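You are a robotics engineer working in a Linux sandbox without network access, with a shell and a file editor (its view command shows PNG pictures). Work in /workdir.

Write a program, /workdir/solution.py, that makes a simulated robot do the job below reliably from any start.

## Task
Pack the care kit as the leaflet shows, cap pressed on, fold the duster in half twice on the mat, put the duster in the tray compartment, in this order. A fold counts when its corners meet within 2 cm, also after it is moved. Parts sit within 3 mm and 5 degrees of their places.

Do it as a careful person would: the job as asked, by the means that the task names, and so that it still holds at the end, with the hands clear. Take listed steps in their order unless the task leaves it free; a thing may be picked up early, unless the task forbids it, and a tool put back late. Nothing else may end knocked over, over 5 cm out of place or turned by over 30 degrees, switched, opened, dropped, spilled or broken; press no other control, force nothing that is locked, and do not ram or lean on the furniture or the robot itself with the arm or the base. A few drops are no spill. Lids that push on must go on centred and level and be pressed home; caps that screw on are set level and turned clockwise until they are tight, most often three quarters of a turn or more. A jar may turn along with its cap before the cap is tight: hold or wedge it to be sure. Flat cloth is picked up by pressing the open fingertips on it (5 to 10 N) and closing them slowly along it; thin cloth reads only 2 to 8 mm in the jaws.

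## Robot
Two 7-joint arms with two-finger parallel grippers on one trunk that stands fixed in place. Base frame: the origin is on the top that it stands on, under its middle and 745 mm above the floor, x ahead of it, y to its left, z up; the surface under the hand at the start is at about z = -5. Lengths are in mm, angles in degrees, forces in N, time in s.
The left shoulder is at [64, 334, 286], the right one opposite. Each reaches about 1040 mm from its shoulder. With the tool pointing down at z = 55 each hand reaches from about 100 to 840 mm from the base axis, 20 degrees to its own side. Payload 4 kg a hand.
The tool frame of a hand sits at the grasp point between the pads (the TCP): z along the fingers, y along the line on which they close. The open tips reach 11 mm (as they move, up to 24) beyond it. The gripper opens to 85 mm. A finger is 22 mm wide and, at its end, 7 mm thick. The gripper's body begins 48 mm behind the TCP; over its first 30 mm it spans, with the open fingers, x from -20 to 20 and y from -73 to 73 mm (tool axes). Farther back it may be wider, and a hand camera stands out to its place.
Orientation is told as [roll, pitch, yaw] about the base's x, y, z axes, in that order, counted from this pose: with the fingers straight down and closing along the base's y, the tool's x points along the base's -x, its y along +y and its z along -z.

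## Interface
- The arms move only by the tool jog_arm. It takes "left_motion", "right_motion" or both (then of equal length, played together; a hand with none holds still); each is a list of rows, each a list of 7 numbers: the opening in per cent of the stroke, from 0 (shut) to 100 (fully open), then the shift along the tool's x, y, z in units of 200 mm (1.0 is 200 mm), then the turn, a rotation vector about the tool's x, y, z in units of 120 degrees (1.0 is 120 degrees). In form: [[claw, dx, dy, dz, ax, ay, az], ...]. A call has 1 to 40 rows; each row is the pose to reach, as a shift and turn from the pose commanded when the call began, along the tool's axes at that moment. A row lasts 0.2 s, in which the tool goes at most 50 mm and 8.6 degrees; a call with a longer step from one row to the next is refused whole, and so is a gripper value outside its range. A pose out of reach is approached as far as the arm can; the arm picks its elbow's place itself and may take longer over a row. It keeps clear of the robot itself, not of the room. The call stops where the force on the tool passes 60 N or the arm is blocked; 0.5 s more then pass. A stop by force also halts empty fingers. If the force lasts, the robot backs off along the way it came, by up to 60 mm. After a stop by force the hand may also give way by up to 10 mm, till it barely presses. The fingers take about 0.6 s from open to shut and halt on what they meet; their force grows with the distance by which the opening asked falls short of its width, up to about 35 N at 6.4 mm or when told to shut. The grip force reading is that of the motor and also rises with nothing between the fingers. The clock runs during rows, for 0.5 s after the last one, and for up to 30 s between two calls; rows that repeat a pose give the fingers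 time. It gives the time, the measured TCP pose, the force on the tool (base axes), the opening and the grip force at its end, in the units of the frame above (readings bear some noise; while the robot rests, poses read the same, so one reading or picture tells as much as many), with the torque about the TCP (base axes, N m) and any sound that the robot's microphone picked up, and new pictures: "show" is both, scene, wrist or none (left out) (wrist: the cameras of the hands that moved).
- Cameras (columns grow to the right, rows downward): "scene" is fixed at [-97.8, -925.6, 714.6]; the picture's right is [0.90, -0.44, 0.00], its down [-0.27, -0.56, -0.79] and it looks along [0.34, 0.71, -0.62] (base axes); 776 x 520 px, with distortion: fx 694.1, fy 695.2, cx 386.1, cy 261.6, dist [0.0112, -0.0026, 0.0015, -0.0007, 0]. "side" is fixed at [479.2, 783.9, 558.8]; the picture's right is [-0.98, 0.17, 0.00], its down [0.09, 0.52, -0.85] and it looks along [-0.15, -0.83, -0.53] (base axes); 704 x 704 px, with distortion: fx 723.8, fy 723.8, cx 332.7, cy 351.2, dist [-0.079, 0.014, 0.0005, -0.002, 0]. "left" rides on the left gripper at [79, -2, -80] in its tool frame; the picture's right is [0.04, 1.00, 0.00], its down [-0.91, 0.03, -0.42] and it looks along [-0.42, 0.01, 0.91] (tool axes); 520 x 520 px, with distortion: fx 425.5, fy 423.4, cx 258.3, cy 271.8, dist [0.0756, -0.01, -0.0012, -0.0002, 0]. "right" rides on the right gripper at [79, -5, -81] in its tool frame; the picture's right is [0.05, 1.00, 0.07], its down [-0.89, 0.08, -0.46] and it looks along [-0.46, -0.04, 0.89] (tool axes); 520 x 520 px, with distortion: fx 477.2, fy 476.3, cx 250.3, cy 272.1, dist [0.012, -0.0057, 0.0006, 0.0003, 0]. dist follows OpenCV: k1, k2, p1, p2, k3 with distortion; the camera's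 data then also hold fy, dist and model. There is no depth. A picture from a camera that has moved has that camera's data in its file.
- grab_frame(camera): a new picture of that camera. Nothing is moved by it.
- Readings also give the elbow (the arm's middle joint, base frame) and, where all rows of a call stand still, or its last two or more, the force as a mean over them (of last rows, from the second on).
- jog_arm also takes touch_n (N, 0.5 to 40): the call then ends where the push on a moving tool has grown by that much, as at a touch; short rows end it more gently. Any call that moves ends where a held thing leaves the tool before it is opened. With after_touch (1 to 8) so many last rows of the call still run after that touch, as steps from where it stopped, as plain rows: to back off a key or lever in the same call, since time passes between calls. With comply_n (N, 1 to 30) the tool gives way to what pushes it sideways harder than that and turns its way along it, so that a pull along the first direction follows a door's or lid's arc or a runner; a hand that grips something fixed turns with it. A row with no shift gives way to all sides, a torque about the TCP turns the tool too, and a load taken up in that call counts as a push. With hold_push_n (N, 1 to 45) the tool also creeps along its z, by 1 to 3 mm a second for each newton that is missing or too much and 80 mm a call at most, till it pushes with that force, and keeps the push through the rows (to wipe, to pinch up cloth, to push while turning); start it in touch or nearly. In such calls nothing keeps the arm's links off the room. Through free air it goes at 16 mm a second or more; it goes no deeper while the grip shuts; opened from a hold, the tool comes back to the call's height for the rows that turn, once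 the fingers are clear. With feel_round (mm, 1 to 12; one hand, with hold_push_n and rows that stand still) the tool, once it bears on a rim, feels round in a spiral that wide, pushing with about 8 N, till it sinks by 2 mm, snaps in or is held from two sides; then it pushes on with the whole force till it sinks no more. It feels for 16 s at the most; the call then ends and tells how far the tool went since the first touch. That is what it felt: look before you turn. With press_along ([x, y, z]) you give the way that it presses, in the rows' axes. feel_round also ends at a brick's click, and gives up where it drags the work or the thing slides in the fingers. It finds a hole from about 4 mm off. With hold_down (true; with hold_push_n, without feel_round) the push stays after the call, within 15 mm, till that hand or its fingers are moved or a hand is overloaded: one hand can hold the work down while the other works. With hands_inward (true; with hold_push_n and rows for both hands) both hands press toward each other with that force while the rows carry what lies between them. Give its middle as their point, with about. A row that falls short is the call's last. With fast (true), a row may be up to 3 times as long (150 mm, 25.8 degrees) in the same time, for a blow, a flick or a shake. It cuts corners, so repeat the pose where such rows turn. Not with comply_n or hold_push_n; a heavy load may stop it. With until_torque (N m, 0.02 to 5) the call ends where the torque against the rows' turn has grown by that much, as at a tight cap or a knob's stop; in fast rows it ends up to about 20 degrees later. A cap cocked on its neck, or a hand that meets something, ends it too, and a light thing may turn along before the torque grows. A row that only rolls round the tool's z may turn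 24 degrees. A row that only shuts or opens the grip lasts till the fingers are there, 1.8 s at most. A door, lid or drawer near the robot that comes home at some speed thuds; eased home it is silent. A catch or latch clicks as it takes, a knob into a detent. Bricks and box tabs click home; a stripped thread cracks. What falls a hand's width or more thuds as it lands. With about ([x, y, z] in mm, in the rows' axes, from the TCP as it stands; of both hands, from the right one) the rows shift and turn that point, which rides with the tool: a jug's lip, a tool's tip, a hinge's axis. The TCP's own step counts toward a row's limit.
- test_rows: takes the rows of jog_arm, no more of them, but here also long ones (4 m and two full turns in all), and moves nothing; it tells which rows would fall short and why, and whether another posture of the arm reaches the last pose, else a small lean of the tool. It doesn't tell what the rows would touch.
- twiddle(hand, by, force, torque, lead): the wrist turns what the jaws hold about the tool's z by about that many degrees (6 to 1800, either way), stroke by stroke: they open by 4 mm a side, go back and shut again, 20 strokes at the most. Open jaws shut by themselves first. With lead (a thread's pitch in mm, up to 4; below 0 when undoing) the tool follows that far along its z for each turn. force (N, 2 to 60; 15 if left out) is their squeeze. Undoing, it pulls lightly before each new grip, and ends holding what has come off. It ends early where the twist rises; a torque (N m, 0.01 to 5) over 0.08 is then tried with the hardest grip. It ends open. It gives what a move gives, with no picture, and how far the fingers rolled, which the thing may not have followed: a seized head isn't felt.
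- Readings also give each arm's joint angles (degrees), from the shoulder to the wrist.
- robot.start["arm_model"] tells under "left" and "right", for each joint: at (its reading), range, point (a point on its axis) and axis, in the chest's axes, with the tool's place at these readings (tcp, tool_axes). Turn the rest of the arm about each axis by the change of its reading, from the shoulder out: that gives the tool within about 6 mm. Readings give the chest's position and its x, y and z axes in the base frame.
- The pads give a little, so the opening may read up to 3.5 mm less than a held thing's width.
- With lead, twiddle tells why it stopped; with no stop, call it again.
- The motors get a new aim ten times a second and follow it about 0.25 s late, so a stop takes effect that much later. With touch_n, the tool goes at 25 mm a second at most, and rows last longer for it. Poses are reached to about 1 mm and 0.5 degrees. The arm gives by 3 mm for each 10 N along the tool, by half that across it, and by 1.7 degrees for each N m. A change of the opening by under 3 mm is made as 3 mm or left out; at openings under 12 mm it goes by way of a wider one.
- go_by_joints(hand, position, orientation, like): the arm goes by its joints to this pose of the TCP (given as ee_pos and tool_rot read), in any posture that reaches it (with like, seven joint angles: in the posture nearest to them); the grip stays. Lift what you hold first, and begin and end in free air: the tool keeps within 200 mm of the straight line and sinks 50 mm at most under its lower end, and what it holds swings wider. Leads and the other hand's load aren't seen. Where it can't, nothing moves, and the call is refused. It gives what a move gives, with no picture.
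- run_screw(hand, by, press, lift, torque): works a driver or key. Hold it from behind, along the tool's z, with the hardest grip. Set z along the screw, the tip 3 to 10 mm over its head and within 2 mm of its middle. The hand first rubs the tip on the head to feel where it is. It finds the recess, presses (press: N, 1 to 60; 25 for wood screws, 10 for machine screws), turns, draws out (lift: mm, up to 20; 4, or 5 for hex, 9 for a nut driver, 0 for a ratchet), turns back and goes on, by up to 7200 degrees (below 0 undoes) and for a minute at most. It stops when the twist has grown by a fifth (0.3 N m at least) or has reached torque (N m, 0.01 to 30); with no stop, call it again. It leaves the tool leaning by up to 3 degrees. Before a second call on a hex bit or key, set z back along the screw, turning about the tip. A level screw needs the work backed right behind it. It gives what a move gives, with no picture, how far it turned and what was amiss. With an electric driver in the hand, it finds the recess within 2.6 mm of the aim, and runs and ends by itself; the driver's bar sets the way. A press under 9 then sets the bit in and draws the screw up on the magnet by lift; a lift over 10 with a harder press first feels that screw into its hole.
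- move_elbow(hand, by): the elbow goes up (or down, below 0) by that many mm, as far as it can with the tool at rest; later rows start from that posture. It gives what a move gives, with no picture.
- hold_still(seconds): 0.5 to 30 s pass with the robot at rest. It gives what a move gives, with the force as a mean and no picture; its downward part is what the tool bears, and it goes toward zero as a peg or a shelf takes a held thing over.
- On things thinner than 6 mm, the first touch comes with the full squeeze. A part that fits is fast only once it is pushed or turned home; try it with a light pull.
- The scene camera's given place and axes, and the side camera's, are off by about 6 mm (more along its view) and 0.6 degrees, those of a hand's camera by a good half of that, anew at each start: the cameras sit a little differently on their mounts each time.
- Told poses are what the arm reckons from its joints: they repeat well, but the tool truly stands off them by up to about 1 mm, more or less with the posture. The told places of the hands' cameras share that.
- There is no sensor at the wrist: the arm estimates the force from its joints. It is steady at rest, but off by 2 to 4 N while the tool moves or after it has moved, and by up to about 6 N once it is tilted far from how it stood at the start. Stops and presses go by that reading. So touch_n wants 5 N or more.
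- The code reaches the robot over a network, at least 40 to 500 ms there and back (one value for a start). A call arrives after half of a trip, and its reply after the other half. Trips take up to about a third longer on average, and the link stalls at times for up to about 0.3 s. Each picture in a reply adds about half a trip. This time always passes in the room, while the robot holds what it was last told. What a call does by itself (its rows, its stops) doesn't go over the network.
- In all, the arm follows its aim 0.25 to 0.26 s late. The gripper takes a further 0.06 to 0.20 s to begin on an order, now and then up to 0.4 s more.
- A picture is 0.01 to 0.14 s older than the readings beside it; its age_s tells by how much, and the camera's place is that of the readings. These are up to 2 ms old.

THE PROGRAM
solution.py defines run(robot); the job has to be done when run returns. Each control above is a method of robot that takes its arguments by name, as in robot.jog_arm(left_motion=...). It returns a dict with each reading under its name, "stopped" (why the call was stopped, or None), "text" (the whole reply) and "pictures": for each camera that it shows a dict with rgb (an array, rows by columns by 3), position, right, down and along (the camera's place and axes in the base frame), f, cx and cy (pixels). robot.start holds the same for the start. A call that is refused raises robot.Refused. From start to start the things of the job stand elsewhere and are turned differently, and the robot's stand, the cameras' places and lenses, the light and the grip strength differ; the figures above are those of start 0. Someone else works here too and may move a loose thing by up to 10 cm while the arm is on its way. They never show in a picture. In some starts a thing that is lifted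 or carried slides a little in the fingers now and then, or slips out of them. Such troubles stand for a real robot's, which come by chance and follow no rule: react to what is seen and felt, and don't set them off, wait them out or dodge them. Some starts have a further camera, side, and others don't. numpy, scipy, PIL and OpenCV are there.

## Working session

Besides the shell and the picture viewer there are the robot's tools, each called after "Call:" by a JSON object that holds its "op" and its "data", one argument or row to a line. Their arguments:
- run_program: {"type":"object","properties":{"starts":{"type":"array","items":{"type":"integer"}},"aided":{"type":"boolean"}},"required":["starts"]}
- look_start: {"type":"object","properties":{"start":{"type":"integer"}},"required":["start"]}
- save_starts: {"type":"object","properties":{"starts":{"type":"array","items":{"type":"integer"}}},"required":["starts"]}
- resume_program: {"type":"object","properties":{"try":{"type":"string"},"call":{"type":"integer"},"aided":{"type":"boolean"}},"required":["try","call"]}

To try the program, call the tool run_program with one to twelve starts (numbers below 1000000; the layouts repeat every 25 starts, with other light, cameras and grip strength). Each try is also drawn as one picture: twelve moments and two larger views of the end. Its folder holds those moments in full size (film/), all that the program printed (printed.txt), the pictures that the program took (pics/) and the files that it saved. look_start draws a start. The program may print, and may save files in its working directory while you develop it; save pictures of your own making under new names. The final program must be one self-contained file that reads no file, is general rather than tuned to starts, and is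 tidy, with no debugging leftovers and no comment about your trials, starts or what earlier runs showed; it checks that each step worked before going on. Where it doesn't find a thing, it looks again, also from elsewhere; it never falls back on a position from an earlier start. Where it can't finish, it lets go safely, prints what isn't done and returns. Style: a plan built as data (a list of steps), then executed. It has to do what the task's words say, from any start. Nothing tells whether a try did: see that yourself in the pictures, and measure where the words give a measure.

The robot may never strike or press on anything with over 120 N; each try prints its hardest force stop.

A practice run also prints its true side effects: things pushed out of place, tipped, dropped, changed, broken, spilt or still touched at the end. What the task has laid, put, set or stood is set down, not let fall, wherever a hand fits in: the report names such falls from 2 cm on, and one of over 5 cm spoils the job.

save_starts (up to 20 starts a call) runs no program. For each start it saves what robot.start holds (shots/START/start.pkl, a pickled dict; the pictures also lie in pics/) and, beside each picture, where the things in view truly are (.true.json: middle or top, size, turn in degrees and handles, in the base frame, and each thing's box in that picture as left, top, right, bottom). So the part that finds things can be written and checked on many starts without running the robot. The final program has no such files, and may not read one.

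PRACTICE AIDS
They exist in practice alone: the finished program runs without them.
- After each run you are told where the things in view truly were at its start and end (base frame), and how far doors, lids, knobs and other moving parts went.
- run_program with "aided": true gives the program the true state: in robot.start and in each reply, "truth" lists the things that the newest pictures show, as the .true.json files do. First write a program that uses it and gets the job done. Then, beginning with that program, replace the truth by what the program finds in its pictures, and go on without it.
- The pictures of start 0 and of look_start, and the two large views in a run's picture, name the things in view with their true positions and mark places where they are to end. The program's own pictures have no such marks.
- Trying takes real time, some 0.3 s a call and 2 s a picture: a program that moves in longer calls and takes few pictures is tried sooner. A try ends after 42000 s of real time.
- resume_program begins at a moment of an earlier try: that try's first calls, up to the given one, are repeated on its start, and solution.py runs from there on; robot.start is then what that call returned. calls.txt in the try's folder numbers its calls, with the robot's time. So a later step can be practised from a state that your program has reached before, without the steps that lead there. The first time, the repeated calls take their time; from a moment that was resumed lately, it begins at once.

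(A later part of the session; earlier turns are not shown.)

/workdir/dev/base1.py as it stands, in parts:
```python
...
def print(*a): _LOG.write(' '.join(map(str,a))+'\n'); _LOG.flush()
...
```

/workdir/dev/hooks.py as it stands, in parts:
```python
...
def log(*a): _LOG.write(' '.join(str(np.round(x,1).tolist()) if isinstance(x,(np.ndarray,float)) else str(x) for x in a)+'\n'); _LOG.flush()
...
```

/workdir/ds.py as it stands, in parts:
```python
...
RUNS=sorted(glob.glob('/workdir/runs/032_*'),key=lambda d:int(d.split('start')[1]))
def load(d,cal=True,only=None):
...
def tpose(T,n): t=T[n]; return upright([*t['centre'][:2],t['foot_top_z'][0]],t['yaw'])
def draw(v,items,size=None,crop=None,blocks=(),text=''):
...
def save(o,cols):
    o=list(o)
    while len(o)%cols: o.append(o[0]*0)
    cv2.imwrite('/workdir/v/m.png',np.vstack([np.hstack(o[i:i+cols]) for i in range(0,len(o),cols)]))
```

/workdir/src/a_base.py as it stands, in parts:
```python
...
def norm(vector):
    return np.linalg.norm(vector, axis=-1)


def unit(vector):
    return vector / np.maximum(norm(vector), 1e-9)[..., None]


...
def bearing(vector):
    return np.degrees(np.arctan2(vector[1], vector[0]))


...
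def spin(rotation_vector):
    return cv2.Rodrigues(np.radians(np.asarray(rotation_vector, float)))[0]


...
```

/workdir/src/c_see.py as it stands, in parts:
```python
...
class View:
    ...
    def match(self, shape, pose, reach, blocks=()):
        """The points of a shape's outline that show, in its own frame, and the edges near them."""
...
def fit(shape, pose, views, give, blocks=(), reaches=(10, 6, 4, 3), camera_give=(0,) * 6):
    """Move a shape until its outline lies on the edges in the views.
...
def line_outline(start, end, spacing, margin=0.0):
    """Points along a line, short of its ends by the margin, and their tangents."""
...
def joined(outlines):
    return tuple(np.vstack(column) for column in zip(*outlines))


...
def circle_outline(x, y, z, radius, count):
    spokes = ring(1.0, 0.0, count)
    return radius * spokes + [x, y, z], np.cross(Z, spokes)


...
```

```bash
cd /workdir && cat dev/pack1.py dev/run2.py ds.py; cat /tmp/h.py
```

```text
@dataclass(frozen=True)
class Part:
    name: str
    half: tuple
    height: float
    seat: tuple
    depth: float
    overlap: float
    round: bool = True
    def block(self, pose):
        a,b=self.half
        return Block(pose,(-a,-b,0),(a,b,self.height),a if self.round else 0)
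    def width(self, yaw):
        return 2*(self.half[1] if self.round or abs(wrap(yaw,180))<45 else self.half[0])
PARTS=[Part('small wax tin',(25,25),28,(-66,61),14,16),Part('cork block',(22.5,15),34,(-56,-2.4),16,19,False),
       Part('oil bottle',(16,16),84,(-60,-65.5),24,52),Part('bottle cap',(11.5,11.5),17,(-60,-65.5),12,13),
       Part('white wax stick',(7,7),60,(-130,-69),24,28),Part('walnut wax stick',(7,7),60,(-130,-23),24,28),
       Part('beech wax stick',(7,7),60,(-130,23),24,28),Part('wax brush',(8,8),90,(-130,69),24,55)]
def hold(part,yaw,pitch):
    axes=hand_axes(yaw,pitch)
    h=part.height-part.overlap+10*cos(pitch)+11*abs(sin(pitch))
    return Pose(h*Z-axes[:,2]*(tip_reach(part.width(yaw))-10),axes)
def site_cost(arm,pose,gap,blocks,rise):
    poses=[pose+Z*h for h in np.linspace(0,rise,3)]
    slack=min(arm.slack(p) for p in poses)
    if slack<1: return np.inf
    room=arm.clearance(poses,blocks,gap)
    if room<1: return np.inf
    q=arm.joints_for(pose)
    return max(0,8-slack)*2+max(0,14-room)**2*.3+abs(q[6])*.05+abs(q[4])*.15+max(0,15-abs(q[5]))
def plan_grip(arm,part,src,dst,b1,b2):
    best=(np.inf,)
    for pitch in sorted(range(-45,50,5),key=abs):
        if abs(pitch)*.6>=best[0]: break
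        for yaws in ([range(0,360,10)] if part.round else [(0,180),(90,270)]):
            c1,y1=min((site_cost(arm,src@hold(part,y,pitch),part.width(y)+14,b1,part.overlap+30),y) for y in yaws)
            if c1==np.inf: continue
            c2,y2=min((site_cost(arm,dst@hold(part,y,pitch),part.width(y)+8,b2,part.overlap+30),y) for y in yaws)
            c=c1+c2+abs(pitch)*.6
            if c<best[0]: best=(c,pitch,y1,y2,c1,c2)
    return best
def tpose(t,T): return upright([*T[t]['centre'][:2],T[t]['foot_top_z'][0]],T[t]['yaw'])
def room_of(body,T):
    tray=tpose('wooden tray',T).turned(90*Z); table=tray.at[2]; tray=tray+30*Z
    lf=tpose('leaflet',T).turned(90*Z)
    B={'table':Block(upright([0,0,table]),(-2e3,-2e3,-500),(2e3,2e3,0)),'tray':Block(tray,(-168,-100,-30),(168,100,0)),
       'wall':Block(lf,(105,-2e3,-500),(900,2e3,2e3))}
    for i in range(4): B['lf%d'%i]=Block(lf,(-97+33*i,-210,0),(100,210,66*(i+1)))
    for i,b in enumerate(body.blocks(table)): B['b%d'%i]=b
    for p in PARTS:
        if p.name in T: B[p.name]=p.block(tpose(p.name,T))
    return tray,table,B
def rack_of(T,table):
    S=[tpose(p.name,T) for p in PARTS[4:] if p.name in T]
    return Block(upright(level(np.mean([s.at for s in S],0))+table*Z,S[0].yaw+90),(-100,-19,0),(100,19,20))
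def without(B,name,low):
    return [Block(b.pose+-12*Z,b.low,b.high,b.rounding) if k==low else b for k,b in B.items() if k not in name]

DATA=[]
def snap(arm,tag):
    Spy.tag=tag; p=dict(arm.look()); p['rgb']=cv2.imencode('.png',p['rgb'])[1]
    DATA.append(dict(tag=tag,pic=p,truth=Spy.last.get('truth'),reply={k:v for k,v in Spy.last.items() if k not in('pictures','truth','text')},hand=arm.name))
def mount(body,arm):
    c=body.robot.start['pictures'][arm.name]
    return arm.pose.inverse()@Pose(np.array(c['position']),Rotation.from_matrix(np.array([c['right'],c['down'],c['along']]).T).as_matrix())
def view(arm,target,dist,yaw,pitch):
    ax=hand_axes(yaw,pitch); return Pose(target-ax@arm.mount.out([0,-.06*dist,dist]),ax)
def look(arm,target,opts,B,tag):
    for d,y,p in opts:
        v=view(arm,np.array(target,float),d,y,p)
        if arm.slack(v)>3 and arm.clearance([v],B)>25:
            try: arm.travel(v,B)
            except Trouble as e: log('LOOKFAIL',e); continue
            if tag: arm.move(v); snap(arm,tag)
            return True
    log('NOVIEW',tag)
def other(arm):
    return [Block(arm.pose,(-45,-75,-330),(45,75,25),30),Block(arm.pose,(0,-46,-165),(97,46,-83))]
def run(robot):
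    try: main(Spy(robot))
    except Trouble as e: log('TROUBLE',e)
    finally: pickle.dump(DATA,open('data.pkl','wb'))

def survey(R,B0,tag):
    o=level(R.shoulder)
    for az,r,d,p in ((-65,420,560,25),(-22,420,560,25),(20,420,560,25),(58,500,620,32),(70,130,520,-5),(-55,130,520,-5)):
        look(R,o+spin(az*Z)@[r,0,0],[(d,az+180,p)],B0,tag)
def close(R,c,B,tag):
    az=bearing(c-R.shoulder)
    for dy in(-55,55): look(R,c,[(250+e,az+180+dy*k,-q) for e in (0,50,100) for k in(1,.6) for q in (5,15,25)],B,tag)
def main(robot):
    b=Body(robot); L,R=b.left,b.right
    for a in (L,R): a.mount=mount(b,a)
    B0=b.blocks(-5)+[Block(upright([0,0,0]),(-2e3,-2e3,-500),(2e3,2e3,110))]
    L.travel(Pose(np.array([200,280,450.]),hand_axes(10,0)),B0); L.move(L.aim); survey(R,B0,'survey')
    T=TRUTH; tray,table,B=room_of(b,T); B['rack']=rack_of(T,table)
    c=tray.out([-85,0,0]); az=bearing(c-R.shoulder)
    for d,dy,p in ((360,0,10),(260,-80,5),(260,0,-15),(260,80,5)):
        look(R,c,[(d+e,az+180+dy*k,p-q) for e in (0,50,100) for k in(1,.7) for q in (0,10,20)],list(B.values()),'tray')
    for i,p in enumerate(PARTS):
      for attempt in range(3):
        for q in PARTS: B[q.name]=q.block(tpose(q.name,T))
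        src=tpose(p.name,T); al=list(B.values()); R.load=np.empty((0,3)); R.set_gap(85)
        if i<5 or attempt: close(R,np.array(T[p.name]['centre']),al,'close:'+p.name)
        if norm(tpose(p.name,T).at-src.at)>2: log('REP moved0',tpose(p.name,T).at-src.at); continue
        if T[p.name]['tilt']>10: log('REP fallen',T[p.name]['centre'],T[p.name]['tilt']); break
        tray=room_of(b,T)[0]
        dst=tray@upright([*p.seat,-p.depth]) if i!=3 else tpose('oil bottle',T)+Z*(84-p.depth)
        b1=without(B,[p.name],'table' if i<4 else 'rack'); b2=without(B,[p.name]+['oil bottle']*(i==3),'tray')
        r=plan_grip(R,p,src,dst,b1,b2); log('REP plan',p.name[:6],r[1:2])
        if len(r)==1: break
        _,pitch,y1,y2=r[:4]; G=src@hold(p,y1,pitch); P=dst@hold(p,y2,pitch); w=p.width(y1)
        R.set_gap(w+14)
        R.travel(G+Z*(p.overlap+30),al); R.settle(G+Z*(p.overlap+30)); snap(R,'pre:'+p.name)
        if norm(tpose(p.name,T).at-src.at)>2: log('REP moved',tpose(p.name,T).at-src.at); continue
        R.move(G,step=5,touch_n=10)
        R.move((G,w),(G,w-4),(G,0),rows=2,dwell=2); log('REP gap',R.gap,float(R.reading('finger_force')))
        try:
            R.move(G+Z*7,step=3,dwell=1)
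            if R.pose.at[2]<G.at[2]+4.5:
                for h in range(7,31,4):
                    R.move(*[src@hold(p,y1+12*(-1)**k,pitch)+Z*(h+k*.67) for k in range(6)],G+Z*(h+4),dwell=1); log('REP tw',round(R.pose.at[2]-G.at[2]),round(R.reading('force')[2]))
                    if R.pose.at[2]>R.aim.at[2]-1: break
            if not R.move(G+Z*(p.overlap+30),step=15): raise Trouble('lift')
            snap(R,'held:'+p.name)
            R.load=hold(p,y1,pitch).into(np.vstack([ring(norm(p.half) if not p.round else p.half[0],z,12) for z in (0,p.height/2)]))
            R.travel(P+Z*(p.depth+45),without(B,[p.name],None))
            R.settle(P+Z*(p.depth+28)); snap(R,'above:'+p.name)
            R.settle(P+Z*(p.depth+3)); snap(R,'hover:'+p.name); log('REP hov',(tpose(p.name,T).at-dst.at-p.depth*Z).round().astype(int),T[p.name]['tilt'])
            if R.gap<w-4: raise Trouble('gone')
        except Trouble as e:
            log('REP DROP',str(e)[-70:-40],R.pose.at); R.load=np.empty((0,3)); R.set_gap(85); R.move(R.aim+Z*30); survey(R,list(B.values()),'lost:'+p.name); log('REP now',T[p.name]['centre'],T[p.name]['tilt']); continue
        floor=max(-3,p.depth-(p.height-p.overlap)+1.5) if i!=3 else -3
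        for k,o in enumerate(np.vstack([[0,0,0],ring(1,0,6),ring(1.9,0,11)])):
            if k: R.settle(P+o+Z*(p.depth+2.5))
            R.move(P+o+Z*floor,step=1.5,touch_n=6); z=R.pose.at[2]-P.at[2]-p.depth
            if z<-3: break
            if k==0: snap(R,'touch:'+p.name)
        log('REP peck',k,z); DATA[-1]['in']=(R.pose.at,R.pose.axes,k,z)
        if i==3:
            Q=R.aim
            for d in (0,2,4,6,9,12,15):
                R.move(Q+Z*-d,step=1,dwell=2); log('CAP',d,R.pose.at-P.at,R.reading('force'),R.gap)
            R.move(Q+Z*5,step=3); snap(R,'cappull'); log('REP pull',tray.into(tpose('oil bottle',T).at)[2],tray.into(tpose(p.name,T).at)[2]); R.move(Q+Z*-10,step=1,touch_n=6)
        R.load=np.empty((0,3)); R.set_gap(w+8,3); R.move(R.aim+Z*(p.overlap+30),step=15)
        snap(R,'done:'+p.name); log('REP end',tray.into(tpose(p.name,T).at),T[p.name]['tilt'])
        break
    look(R,c,[(360+e,az+180,10-q) for e in (0,50,100) for q in (0,10,20)],list(B.values()),'packed')
import sys,pickle,glob,time; sys.path.insert(0,'/workdir')
for f in sorted(glob.glob('/workdir/src/[a-z]_*.py')): exec(compile(open(f).read(),f,'exec'))
np.set_printoptions(precision=2,suppress=True,linewidth=170)
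class FA:
    def __init__(s): s.camera_error=upright(np.zeros(3)); s.name='right'
RUNS=sorted(glob.glob('/workdir/runs/032_*'),key=lambda d:int(d.split('start')[1]))
def load(d,cal=True,only=None):
    a=FA(); o=[]; T={}
    if cal: a.camera_error=Pose(*pickle.load(open(d+'/cal.pkl','rb'))['cam'])
    for e in pickle.load(open(d+'/data.pkl','rb')):
        T={**T,**{t['name']:t for t in e['truth'] or []}}
        if e['hand']!='right' or (only and not e['tag'].startswith(only)): continue
        r=e['reply']; a.pose=Pose(np.array(r['right_ee_pos']),Rotation.from_euler('xyz',r['right_tool_rot'],degrees=True).as_matrix()@FINGERS_DOWN); a.gap=r['right_finger_gap']
        v=View(a,{**e['pic'],'rgb':cv2.imdecode(e['pic']['rgb'],1)}); v.tag=e['tag']; v.T=T; v.e=e; o.append(v)
    return o
def ttray(T): t=T['wooden tray']; return upright([*t['centre'][:2],t['foot_top_z'][1]],t['yaw']+90)
def tpose(T,n): t=T[n]; return upright([*t['centre'][:2],t['foot_top_z'][0]],t['yaw'])
def draw(v,items,size=None,crop=None,blocks=(),text=''):
    im=v.rgb[...,::-1].copy(); k=1; o=np.zeros(2)
    if crop is not None:
        c=v.project(crop[0]); r=crop[1]*v.focal[0]/norm(v.camera.at-crop[0]); k=size/2/r; o=c-r
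    elif size: k=size/520
    size=size or 520
    im=cv2.warpAffine(im,np.array([[k,0,-k*o[0]],[0,k,-k*o[1]]]),(size,size),flags=cv2.INTER_CUBIC); im=np.clip(im*min(2,230/max(1,np.percentile(im,99))),0,255).astype(np.uint8)
    for j,(shape,pose) in enumerate(items):
        P=shape.outline(pose.into(v.camera.at))[0]; P=pose.out(P); P=P[v.sees(P,blocks)]
        for p in (v.project(P)-o)*k: cv2.circle(im,tuple((p*8).astype(int)),8,[(255,0,255),(0,255,0),(255,255,0),(0,0,255)][j%4],-1,cv2.LINE_AA,3)
    cv2.putText(im,text,(2,12),0,.42,(0,0,255),1); return im
def save(o,cols):
    o=list(o)
    while len(o)%cols: o.append(o[0]*0)
    cv2.imwrite('/workdir/v/m.png',np.vstack([np.hstack(o[i:i+cols]) for i in range(0,len(o),cols)]))
exec(open('/workdir/ds.py').read())
G={'out':[0,0,168,100],'comp':[70,0,89,91],'cork':[-56,-2.4,15.65,23.3],'tin':[-66,60.5,25.6],'bot':[-60,-65.5,16.6],'white':[-130,-69,7.6],'wal':[-130,-23,7.6],'bee':[-130,23,7.6],'br':[-130,69,8.6]}
def one(g): return rectangle_outline(*g,14 if g[2]>50 else 5) if len(g)==4 else circle_outline(g[0],g[1],0,g[2],24 if g[2]>10 else 12)
D=[(d,load(d,False,'tray')) for d in RUNS]
for it in range(3):
    sh=Flat(*map(one,G.values())); res={k:[] for k in G}
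    for d,V in D:
        V[0].arm.camera_error=upright(np.zeros(3)); t=ttray(V[0].T)
        p=fit(sh,t,V,(10,10,10,0,0,3),reaches=(14,10,6,3,2),camera_give=(3,3,3,.4,.4,.4)); c=V[0].arm.camera_error
        pickle.dump({'cam':(c.at,c.axes),'tray':(p.at,p.axes)},open(d+'/cal.pkl','wb'))
        if it==2: print(d[-8:],p.at-t.at,round(p.yaw-t.yaw,2),c.at,spin_of(c.axes),round(support(sh,p,V),2),'single',np.round([norm((fit(sh,p,[v],(10,10,10,0,0,3),reaches=(4,2)).out([-90,0,0])-p.out([-90,0,0]))) for v in V],1))
        for v in V:
            q=fit(sh,p,[v],(3,3,3,1,1,1),reaches=(3,2))
            for k,g in G.items():
                f=Flat(one(g)); seen=v.sees(q.out(f.points))
                if seen.mean()<.45: continue
                ac,of,w=v.edges(q.out(f.points[seen]),f.tangents[seen]@q.axes.T,3); m=(v.project(q.out(f.points[seen]))*ac).sum(1)+of
                def F(x):
                    P=f.points[seen]-[*g[:2],0]; sc=1+np.array([x[2]/g[2],x[-1]/g[-1],0]); return np.r_[w*((v.project(q.out(P*sc+[g[0]+x[0],g[1]+x[1],0]))*ac).sum(1)-m),x*.3]
                res[k].append(least_squares(F,np.zeros(len(g)),loss='cauchy',f_scale=.5).x)
    for k in G: G[k]=(np.array(G[k])+(np.median(res[k],0) if k!='out' else 0)).tolist()
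for k in G: print(k,np.array(G[k]),np.median(res[k],0),np.std(res[k],0))
```

```bash
cd /workdir && head -30 runs/032_start2/log.txt && python3 - <<'F'
import pickle
d=pickle.load(open('/workdir/runs/032_start2/data.pkl','rb'))
print(d[0]['reply'], {k:v for k,v in d[0]['pic'].items() if k!='rgb'})
print(len(d))
F
grep -c PIC runs/032_start2/log.txt
```

```text
#1 t2.8 go_ l  [199.5, 280.3, 449.3] [0.0, -0.1, 10.1] F [1.5, -0.5, -1.8] gap 85.1 0.0 q [22, -22, 1, 97, 1, 105, 149] 
#2 t3.6 jog l  [199.8, 280.1, 449.3] [0.0, -0.1, 10.1] F [1.5, -0.5, -1.8] gap 85.1 0.1 q [22, -22, 1, 97, 1, 105, 149] 
#3 t11.6 go_ r  [216.0, -676.8, 454.5] [-0.2, 25.0, 114.7] F [-0.1, 0.1, -0.2] gap 85.1 0.0 q [-61, -9, 4, 93, 0, 71, 0] 
#4 t12.4 jog r  [216.1, -676.8, 454.3] [-0.2, 25.0, 114.6] F [0.1, 0.0, -0.4] gap 85.1 0.0 q [-61, -9, 4, 93, 0, 71, 0] 
#5 PIC right survey
#6 t15.2 go_ r  [410.5, -476.9, 453.9] [0.4, 25.0, 158.0] F [0.3, -2.8, 0.8] gap 85.1 0.0 q [-22, -9, 1, 93, 0, 71, 1] 
#7 t15.9 jog r  [410.4, -477.4, 454.0] [0.3, 25.0, 157.9] F [0.2, -3.0, 0.9] gap 85.1 0.2 q [-22, -9, 1, 93, 0, 71, 1] 
#8 PIC right survey
#9 t18.6 go_ r  [419.1, -204.5, 453.6] [0.2, 24.9, -160.0] F [2.1, -0.9, 0.1] gap 85.1 0.0 q [17, -8, -1, 92, -1, 71, 2] 
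#10 t19.4 jog r  [419.4, -204.8, 453.6] [0.1, 24.9, -160.0] F [2.6, -1.4, 0.2] gap 85.1 0.0 q [17, -8, -1, 92, -1, 71, 2] 
#11 PIC right survey
#12 t22.1 go_ r  [275.1, 4.8, 505.7] [0.2, 31.8, -122.0] F [3.7, -3.0, 0.3] gap 85.1 0.0 q [57, -10, 0, 87, 0, 71, 1] 
#13 t22.9 jog r  [275.5, 4.6, 505.4] [0.1, 31.8, -122.1] F [3.8, -3.0, 0.4] gap 85.1 0.0 q [57, -10, 1, 87, 0, 71, 1] 
#14 PIC right survey
#15 t24.8 go_ r  [168.0, -47.5, 378.5] [0.0, -4.8, -110.0] F [1.9, 0.4, 0.5] gap 85.1 0.0 q [62, 2, -7, 91, 0, 91, 1] 
#16 t25.6 jog r  [168.6, -47.4, 378.4] [0.0, -4.8, -110.0] F [2.0, -0.2, 0.2] gap 85.1 0.0 q [62, 2, -7, 91, 0, 91, 1] 
#17 PIC right survey
#18 t31.9 go_ r  [230.0, -581.0, 377.8] [-0.1, -5.0, 124.8] F [0.8, -1.2, 1.0] gap 85.1 0.1 q [-53, 2, 3, 92, 0, 91, 1] 
#19 t32.7 jog r  [230.1, -581.0, 377.7] [-0.1, -5.0, 124.8] F [0.8, -1.2, 1.0] gap 85.1 0.0 q [-53, 2, 3, 92, 0, 91, 1] 
#20 PIC right survey
#21 t38.0 go_ r  [313.6, -87.7, 279.7] [-0.1, 9.8, -135.6] F [2.5, -2.0, 0.1] gap 85.1 0.0 q [36, 1, -8, 112, 0, 57, 1] 
#22 t38.7 jog r  [313.8, -88.0, 279.7] [-0.1, 9.8, -135.6] F [2.5, -2.1, 0.0] gap 85.1 0.0 q [36, 1, -8, 112, 0, 57, 1] 
#23 PIC right tray
#24 t44.0 go_ r  [301.4, -116.4, 182.6] [-0.2, 5.0, 144.5] F [0.8, 0.2, 1.5] gap 85.1 0.1 q [46, 11, 0, 120, 6, 48, -86] 
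#25 t44.8 jog r  [301.3, -116.5, 182.6] [-0.2, 5.0, 144.5] F [0.9, 0.3, 1.5] gap 85.1 0.1 q [46, 11, 0, 120, 6, 48, -86] 
#26 PIC right tray
#27 t50.0 go_ r  [343.0, -59.3, 168.1] [0.2, -15.1, -135.9] F [-0.5, -0.5, 1.3] gap 85.1 0.0 q [43, 31, -1, 94, 1, 70, 0] 
#28 t50.8 jog r  [342.9, -59.4, 168.3] [0.2, -15.1, -135.9] F [-0.7, -0.3, 1.6] gap 85.1 0.1 q [43, 31, -1, 94, 1, 70, 0] 
#29 PIC right tray
#30 t56.1 go_ r  [286.0, -89.1, 182.7] [0.2, 5.2, -55.7] F [2.2, -0.2, 0.4] gap 85.1 0.1 q [40, 12, -2, 119, -6, 48, 86] 
{'stopped': None, 'taken': ''} {'position': array([ 235.3, -712.1,  561.2]), 'right': array([-0.8996, -0.4366, -0.0048]), 'down': array([-0.4361,  0.8979,  0.0599]), 'along': array([-0.0218,  0.0559, -0.9982]), 'f': 509.8, 'cx': 260.4, 'cy': 253.2, 'fy': 508.9, 'dist': array([ 0.0351,  0.0022,  0.0009, -0.0002,  0.    ]), 'model': 'radial', 'age_s': 0.02}
65
65
```

```bash
cd /workdir && python3 - <<'F'
import pickle,glob,re
for d in glob.glob('/workdir/runs/032_*'):
    D=pickle.load(open(d+'/data.pkl','rb')); i=0; last=None
    for l in open(d+'/log.txt'):
        m=re.match(r'#\d+ t[\d.]+ \S+ r .*?(\[[^\]]*\]) (\[[^\]]*\]) F \[[^\]]*\] gap (\S+)',l)
        if m: last=dict(right_ee_pos=eval(m[1]),right_tool_rot=eval(m[2]),right_finger_gap=float(m[3]))
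        if re.match(r'#\d+ PIC',l): D[i]['reply'].update(last); i+=1
    assert i==len(D)
    pickle.dump(D,open(d+'/data.pkl','wb'))
F
time python3 /tmp/h.py
```

```text
2_start2 [ 0.05 -0.69  0.11] -0.37 [-0.64 -0.48 -0.16] [-0.21  0.11 -0.21] 1.0 single [0.1 0.4 0.1 0.3]
2_start5 [ 0.11  0.83 -0.04] 0.14 [-0.19  0.07  5.9 ] [ 0.31 -0.04  0.21] 0.99 single [0.4 0.2 0.1 0.2]
2_start7 [ 0.26 -0.87 -0.28] -0.01 [1.91 1.7  4.78] [ 0.23 -0.23  0.02] 0.99 single [0.1 0.2 0.3 0.2]
_start10 [-0.58 -0.45  1.25] -0.05 [ 1.82  4.68 -0.22] [ 0.5   0.18 -0.12] 0.99 single [0.3 0.2 0.3 0.4]
_start15 [-0.24 -0.87 -0.23] -0.38 [-3.55  3.18  2.49] [0.27 0.14 0.14] 1.0 single [0.1 0.2 0.4 0.1]
_start16 [ 0.3  -1.2   0.29] -0.08 [ 1.14  4.33 -3.42] [ 0.2  -0.04  0.29] 1.0 single [0.  0.1 0.1 0.1]
_start18 [-0.53  0.05 -0.3 ] 0.42 [-1.5   0.72  8.63] [-0.17  0.43 -0.1 ] 0.99 single [0.2 0.1 0.3 0.2]
_start21 [-0.56  0.39 -0.44] -0.4 [-2.23  2.85 -0.77] [ 0.07  0.19 -0.29] 1.0 single [0.1 0.  0.  0. ]
_start23 [-1.12  0.39 -0.53] 0.4 [-0.85  3.7  -2.76] [-0.03  0.15  0.06] 0.99 single [0.1 0.1 0.5 0.4]
_start24 [ 0.26 -1.17 -0.15] -0.45 [ 3.66  1.23 -0.82] [ 0.26 -0.03 -0.03] 0.99 single [0.2 0.2 0.1 0.1]
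_start26 [ 0.38  0.19 -0.52] -0.1 [-0.57  1.72  2.91] [-0.21  0.23  0.03] 0.99 single [0.1 0.2 0.3 0.1]
start150 [-0.37 -0.5   0.3 ] 0.12 [-2.28  0.3   1.73] [0.25 0.28 0.01] 1.0 single [0.1 0.1 0.1 0.2]
out [  0   0 168 100] [ 0.01  0.09 -0.01 -0.01] [0.02 0.04 0.02 0.05]
comp [69.54  0.17 89.47 91.94] [ 0.01 -0.06 -0.    0.07] [0.12 0.03 0.14 0.08]
cork [-55.97  -2.8   15.56  23.04] [-0.   -0.05 -0.    0.  ] [0.04 0.03 0.08 0.07]
tin [-66.    60.15  25.36] [ 0.01 -0.03  0.01] [0.04 0.03 0.07]
bot [-59.93 -65.85  16.45] [-0.03 -0.05 -0.  ] [0.02 0.03 0.07]
white [-130.03  -68.94    7.45] [-0. -0. -0.] [0.06 0.06 0.11]
wal [-130.02  -22.88    7.44] [ 0.01 -0.01  0.  ] [0.05 0.04 0.11]
bee [-130.01   23.14    7.43] [ 0.01 -0.02  0.  ] [0.05 0.04 0.1 ]
br [-130.01   69.12    8.43] [0.01 0.   0.  ] [0.04 0.03 0.1 ]
real	0m12.724s
user	0m11.393s
sys	0m0.408s
```

```bash
cd /workdir && cat > /tmp/a.py <<'F'
exec(open('/workdir/ds.py').read())
N=['small wax tin','cork block','oil bottle','bottle cap']
o=[]
for d in RUNS[:6]:
    V=load(d,only='close')
    for n in N+['wax brush']:
        v=[v for v in V if v.tag=='close:'+(n if n in N else 'white wax stick')]
        if not v: o.append(o[0]*0); continue
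        v=v[0]
        o.append(draw(v,[],300,(np.array(v.T[n]['centre']),{'bottle cap':22,'oil bottle':50,'wax brush':60}.get(n,40))))
save(o,5)
F
python3 /tmp/a.py
```

```text
(no output)
```

View /workdir/v/m.png

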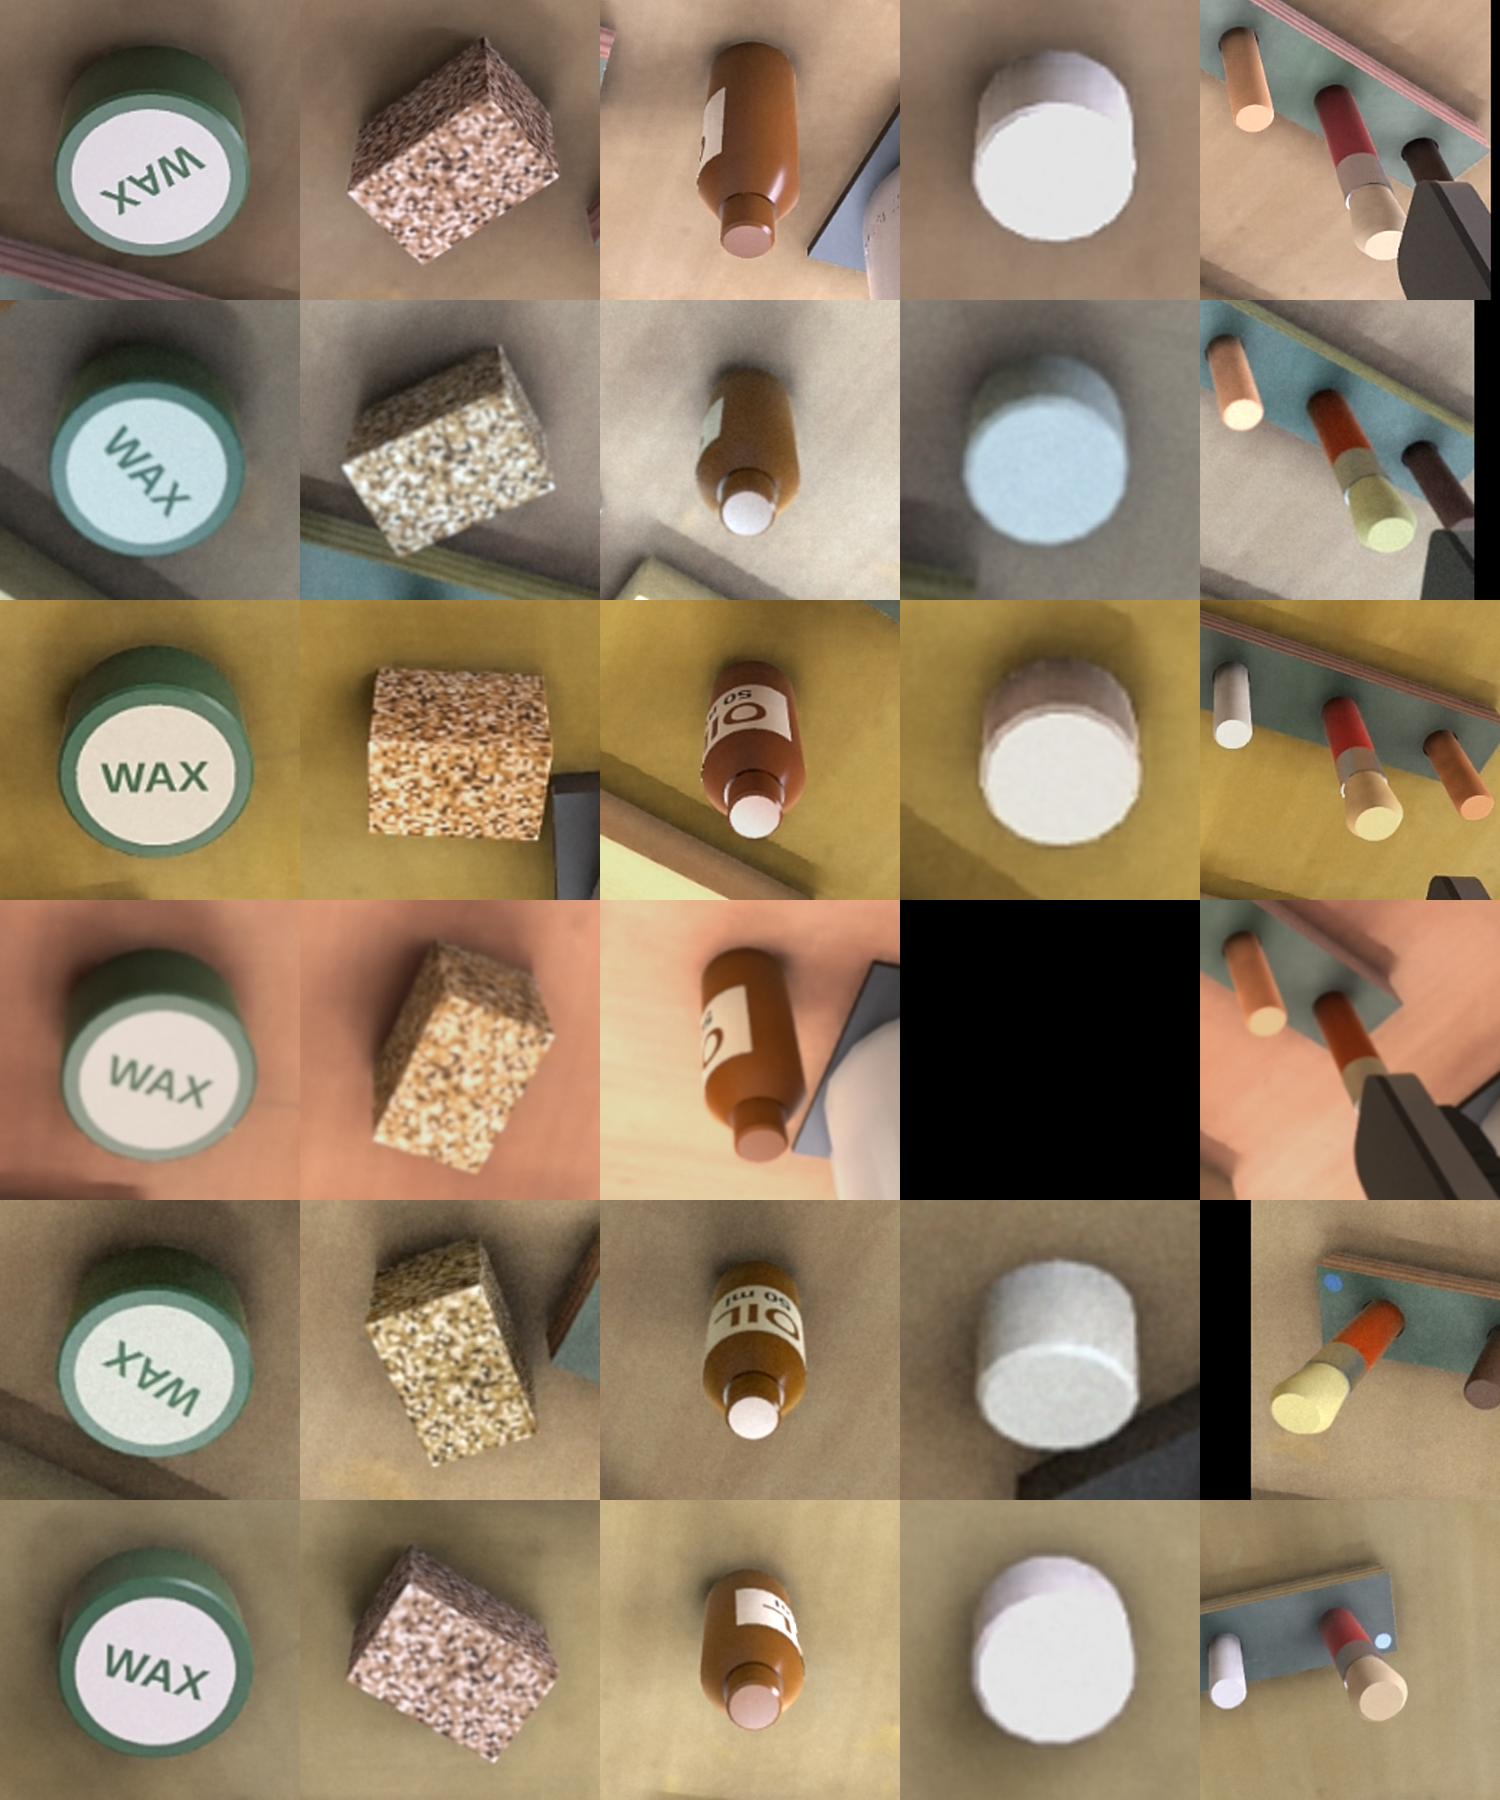

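```bash
cd /workdir && cat > /tmp/a.py <<'F'
exec(open('/workdir/ds.py').read())
o=[]
for d in RUNS[:12:2]:
    V=load(d,only='survey')
    r=[draw(v,[],320,text=d[-8:]) for v in V]
    while len(r)<6: r.append(r[0]*0)
    o+=r
    print(d,[k for k in V[-1].T])
save(o,6)
F
python3 /tmp/a.py
```

```text
/workdir/runs/032_start2 ['small wax tin', 'cork block', 'oil bottle', 'wax brush', 'beech wax stick', 'walnut wax stick', 'white wax stick', 'bottle cap', 'duster', 'mat', 'tray compartment', 'wooden tray']
/workdir/runs/032_start7 ['small wax tin', 'cork block', 'oil bottle', 'wax brush', 'beech wax stick', 'walnut wax stick', 'white wax stick', 'bottle cap', 'duster', 'mat', 'tray compartment', 'wooden tray']
/workdir/runs/032_start15 ['small wax tin', 'cork block', 'oil bottle', 'wax brush', 'beech wax stick', 'walnut wax stick', 'white wax stick', 'bottle cap', 'duster', 'mat', 'tray compartment', 'wooden tray']
/workdir/runs/032_start18 ['small wax tin', 'cork block', 'oil bottle', 'wax brush', 'beech wax stick', 'walnut wax stick', 'white wax stick', 'bottle cap', 'duster', 'mat', 'tray compartment']
/workdir/runs/032_start23 ['small wax tin', 'cork block', 'oil bottle', 'wax brush', 'beech wax stick', 'walnut wax stick', 'white wax stick', 'bottle cap', 'duster', 'mat', 'tray compartment', 'wooden tray']
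/workdir/runs/032_start26 ['small wax tin', 'cork block', 'oil bottle', 'wax brush', 'beech wax stick', 'walnut wax stick', 'white wax stick', 'bottle cap', 'duster', 'mat', 'tray compartment', 'wooden tray']
```

View /workdir/v/m.png

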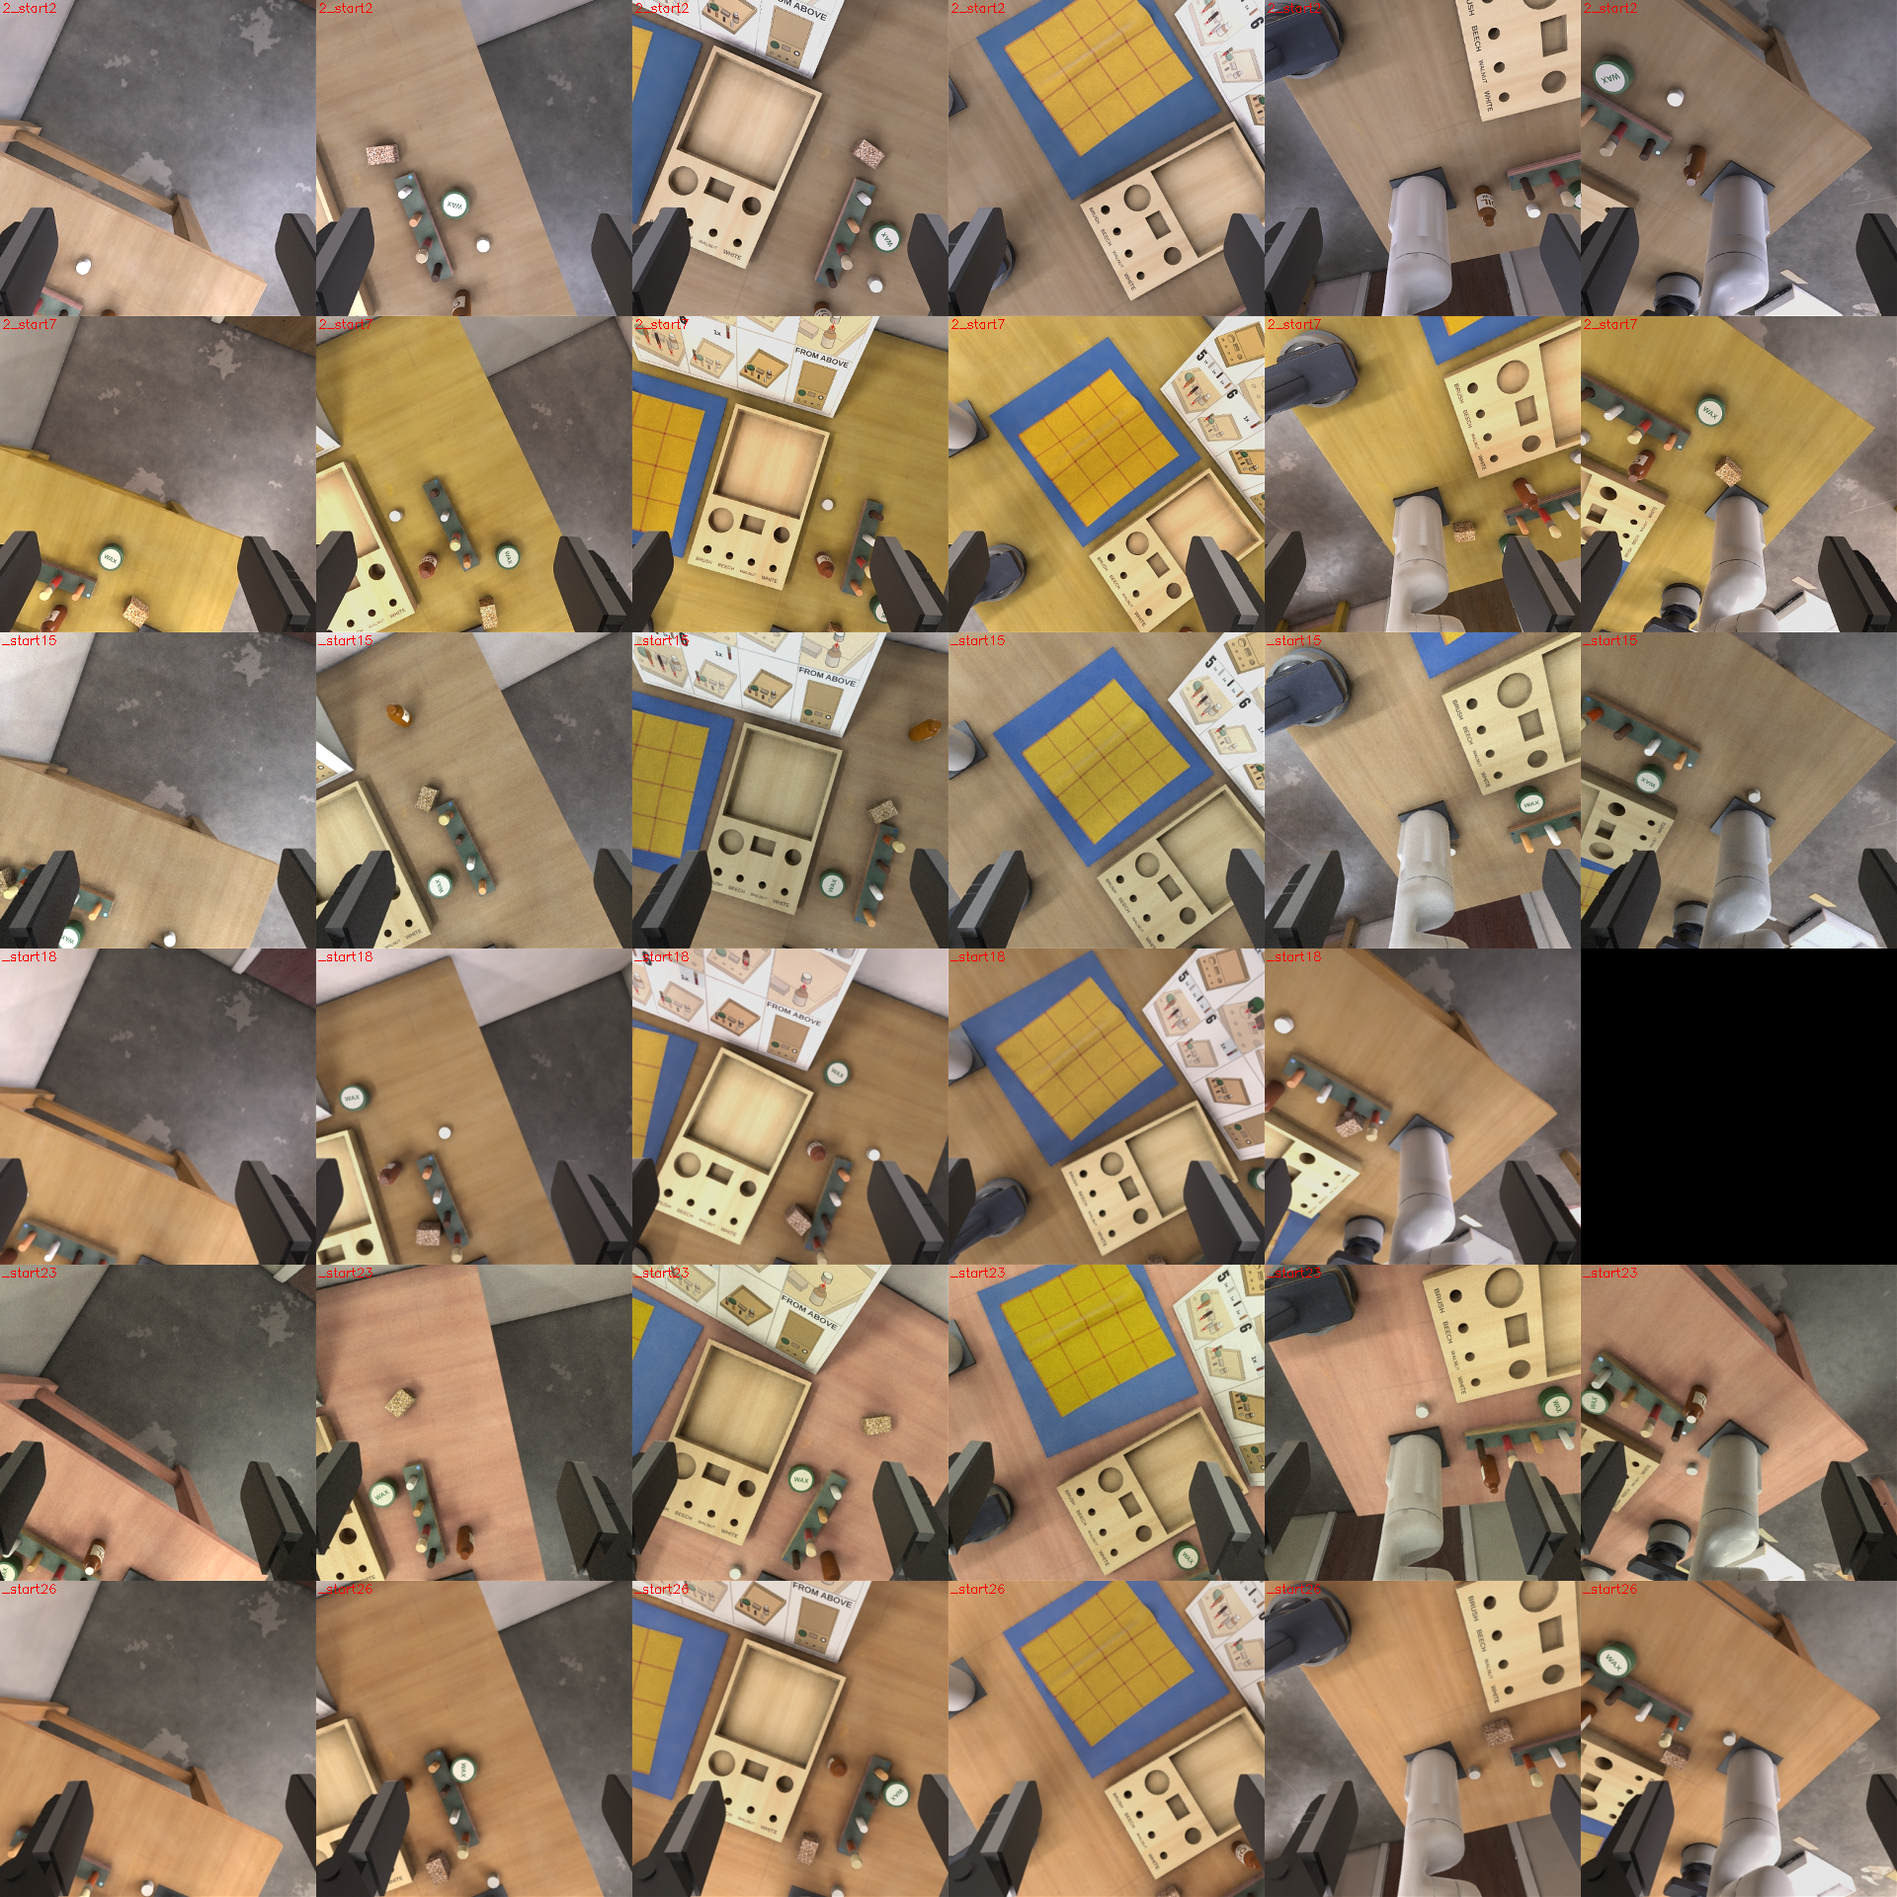

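```bash
cd /workdir && cat >> src/c_see.py <<'F'
class Round:
    """A turned shape, known by its radius at each height and by the rings that show on it."""
    rough = False

    def __init__(self, profile, rings):
        self.profile = profile
        self.radii, self.heights = np.transpose(profile)
        self.half, self.height = (self.radii.max(),) * 2, self.heights.max()
        self.rings = joined(circle_outline(0, 0, z, radius, round(10 + 1.5 * radius)) for radius, z in rings)

    def outline(self, eye):
        outlines = [self.rings]
        for (r0, z0), (r1, z1) in zip(self.profile, self.profile[1:]):
            grazing = (r0 + (r1 - r0) * (eye[2] - z0) / (z1 - z0)) / max(norm(eye[:2]), 1e-6)
            if z1 - z0 > 4 and abs(grazing) < 1:
                for side in (-1, 1):
                    spoke = spin((bearing(eye) + side * np.degrees(np.arccos(grazing))) * Z) @ X
                    outlines.append(line_outline(r0 * spoke + z0 * Z, r1 * spoke + z1 * Z, 2.5))
        points, tangents = joined(outlines)
        rays = points + np.geomspace(1, 90, 14)[:, None, None] * unit(eye - points)
        inside = norm(rays[..., :2]) < np.interp(rays[..., 2], self.heights, self.radii, 0, 0) - 0.1
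        shown = ~inside.any(0)
        return points[shown], tangents[shown]


class Speckled:
    """A box with a speckled skin."""
    rough = True

    def __init__(self, half, height):
        self.half, self.height = half, height

    def outline(self, eye):
        half, middle = np.r_[self.half, self.height / 2], self.height / 2 * Z
        outlines = []
        for signs in map(np.array, product((-1, 0, 1), repeat=3)):
            if np.count_nonzero(signs) == 2 and (signs * (eye - middle) > half).any():
                centre, along = middle + signs * half, (signs == 0) * half
                outlines.append(line_outline(centre - along, centre + along, 3, margin=3))
        return joined(outlines)


F
cat > /tmp/a.py <<'F'
exec(open('/workdir/ds.py').read())
S={'small wax tin':Round([(24,0),(25,1.5),(25,27),(24,28)],[(25,1.5),(25,27),(20.5,28)]),
'oil bottle':Round([(15,0),(16,1.5),(16,58),(9,68),(9,82),(7.5,84)],[(16,1.5),(16,58),(9,82)]),
'bottle cap':Round([(11.5,0),(11.5,16),(10.5,17)],[(11.5,0),(11.2,16.5)]),
'wax brush':Round([(7,0),(8,1),(8,66),(9.5,84),(7,90)],[(8,1),(8,52),(8,66),(9.5,84),(7,90)]),
'beech wax stick':Round([(6,0),(7,1),(7,59),(6,60)],[(7,1),(7,59)])}
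o=[]
for d in [RUNS[i] for i in (0,2,5)]:
    V=load(d,only=('close','pre','held'))
    for tag in('pre','held'):
      for n,s in S.items():
        v=[v for v in V if v.tag==tag+':'+n]
        if not v: o.append(o[0]*0); continue
        v=v[-1]; p=tpose(v.T,n); p=fit(s,p,[v],(1,1,.5,0,0,0),reaches=(4,3))
        o.append(draw(v,[(s,p)],390,(np.array(v.T[n]['centre']),{'bottle cap':19,'oil bottle':40,'wax brush':40,'small wax tin':34}.get(n,30))))
save(o[:20],5)
F
python3 /tmp/a.py
```

```text
(no output)
```

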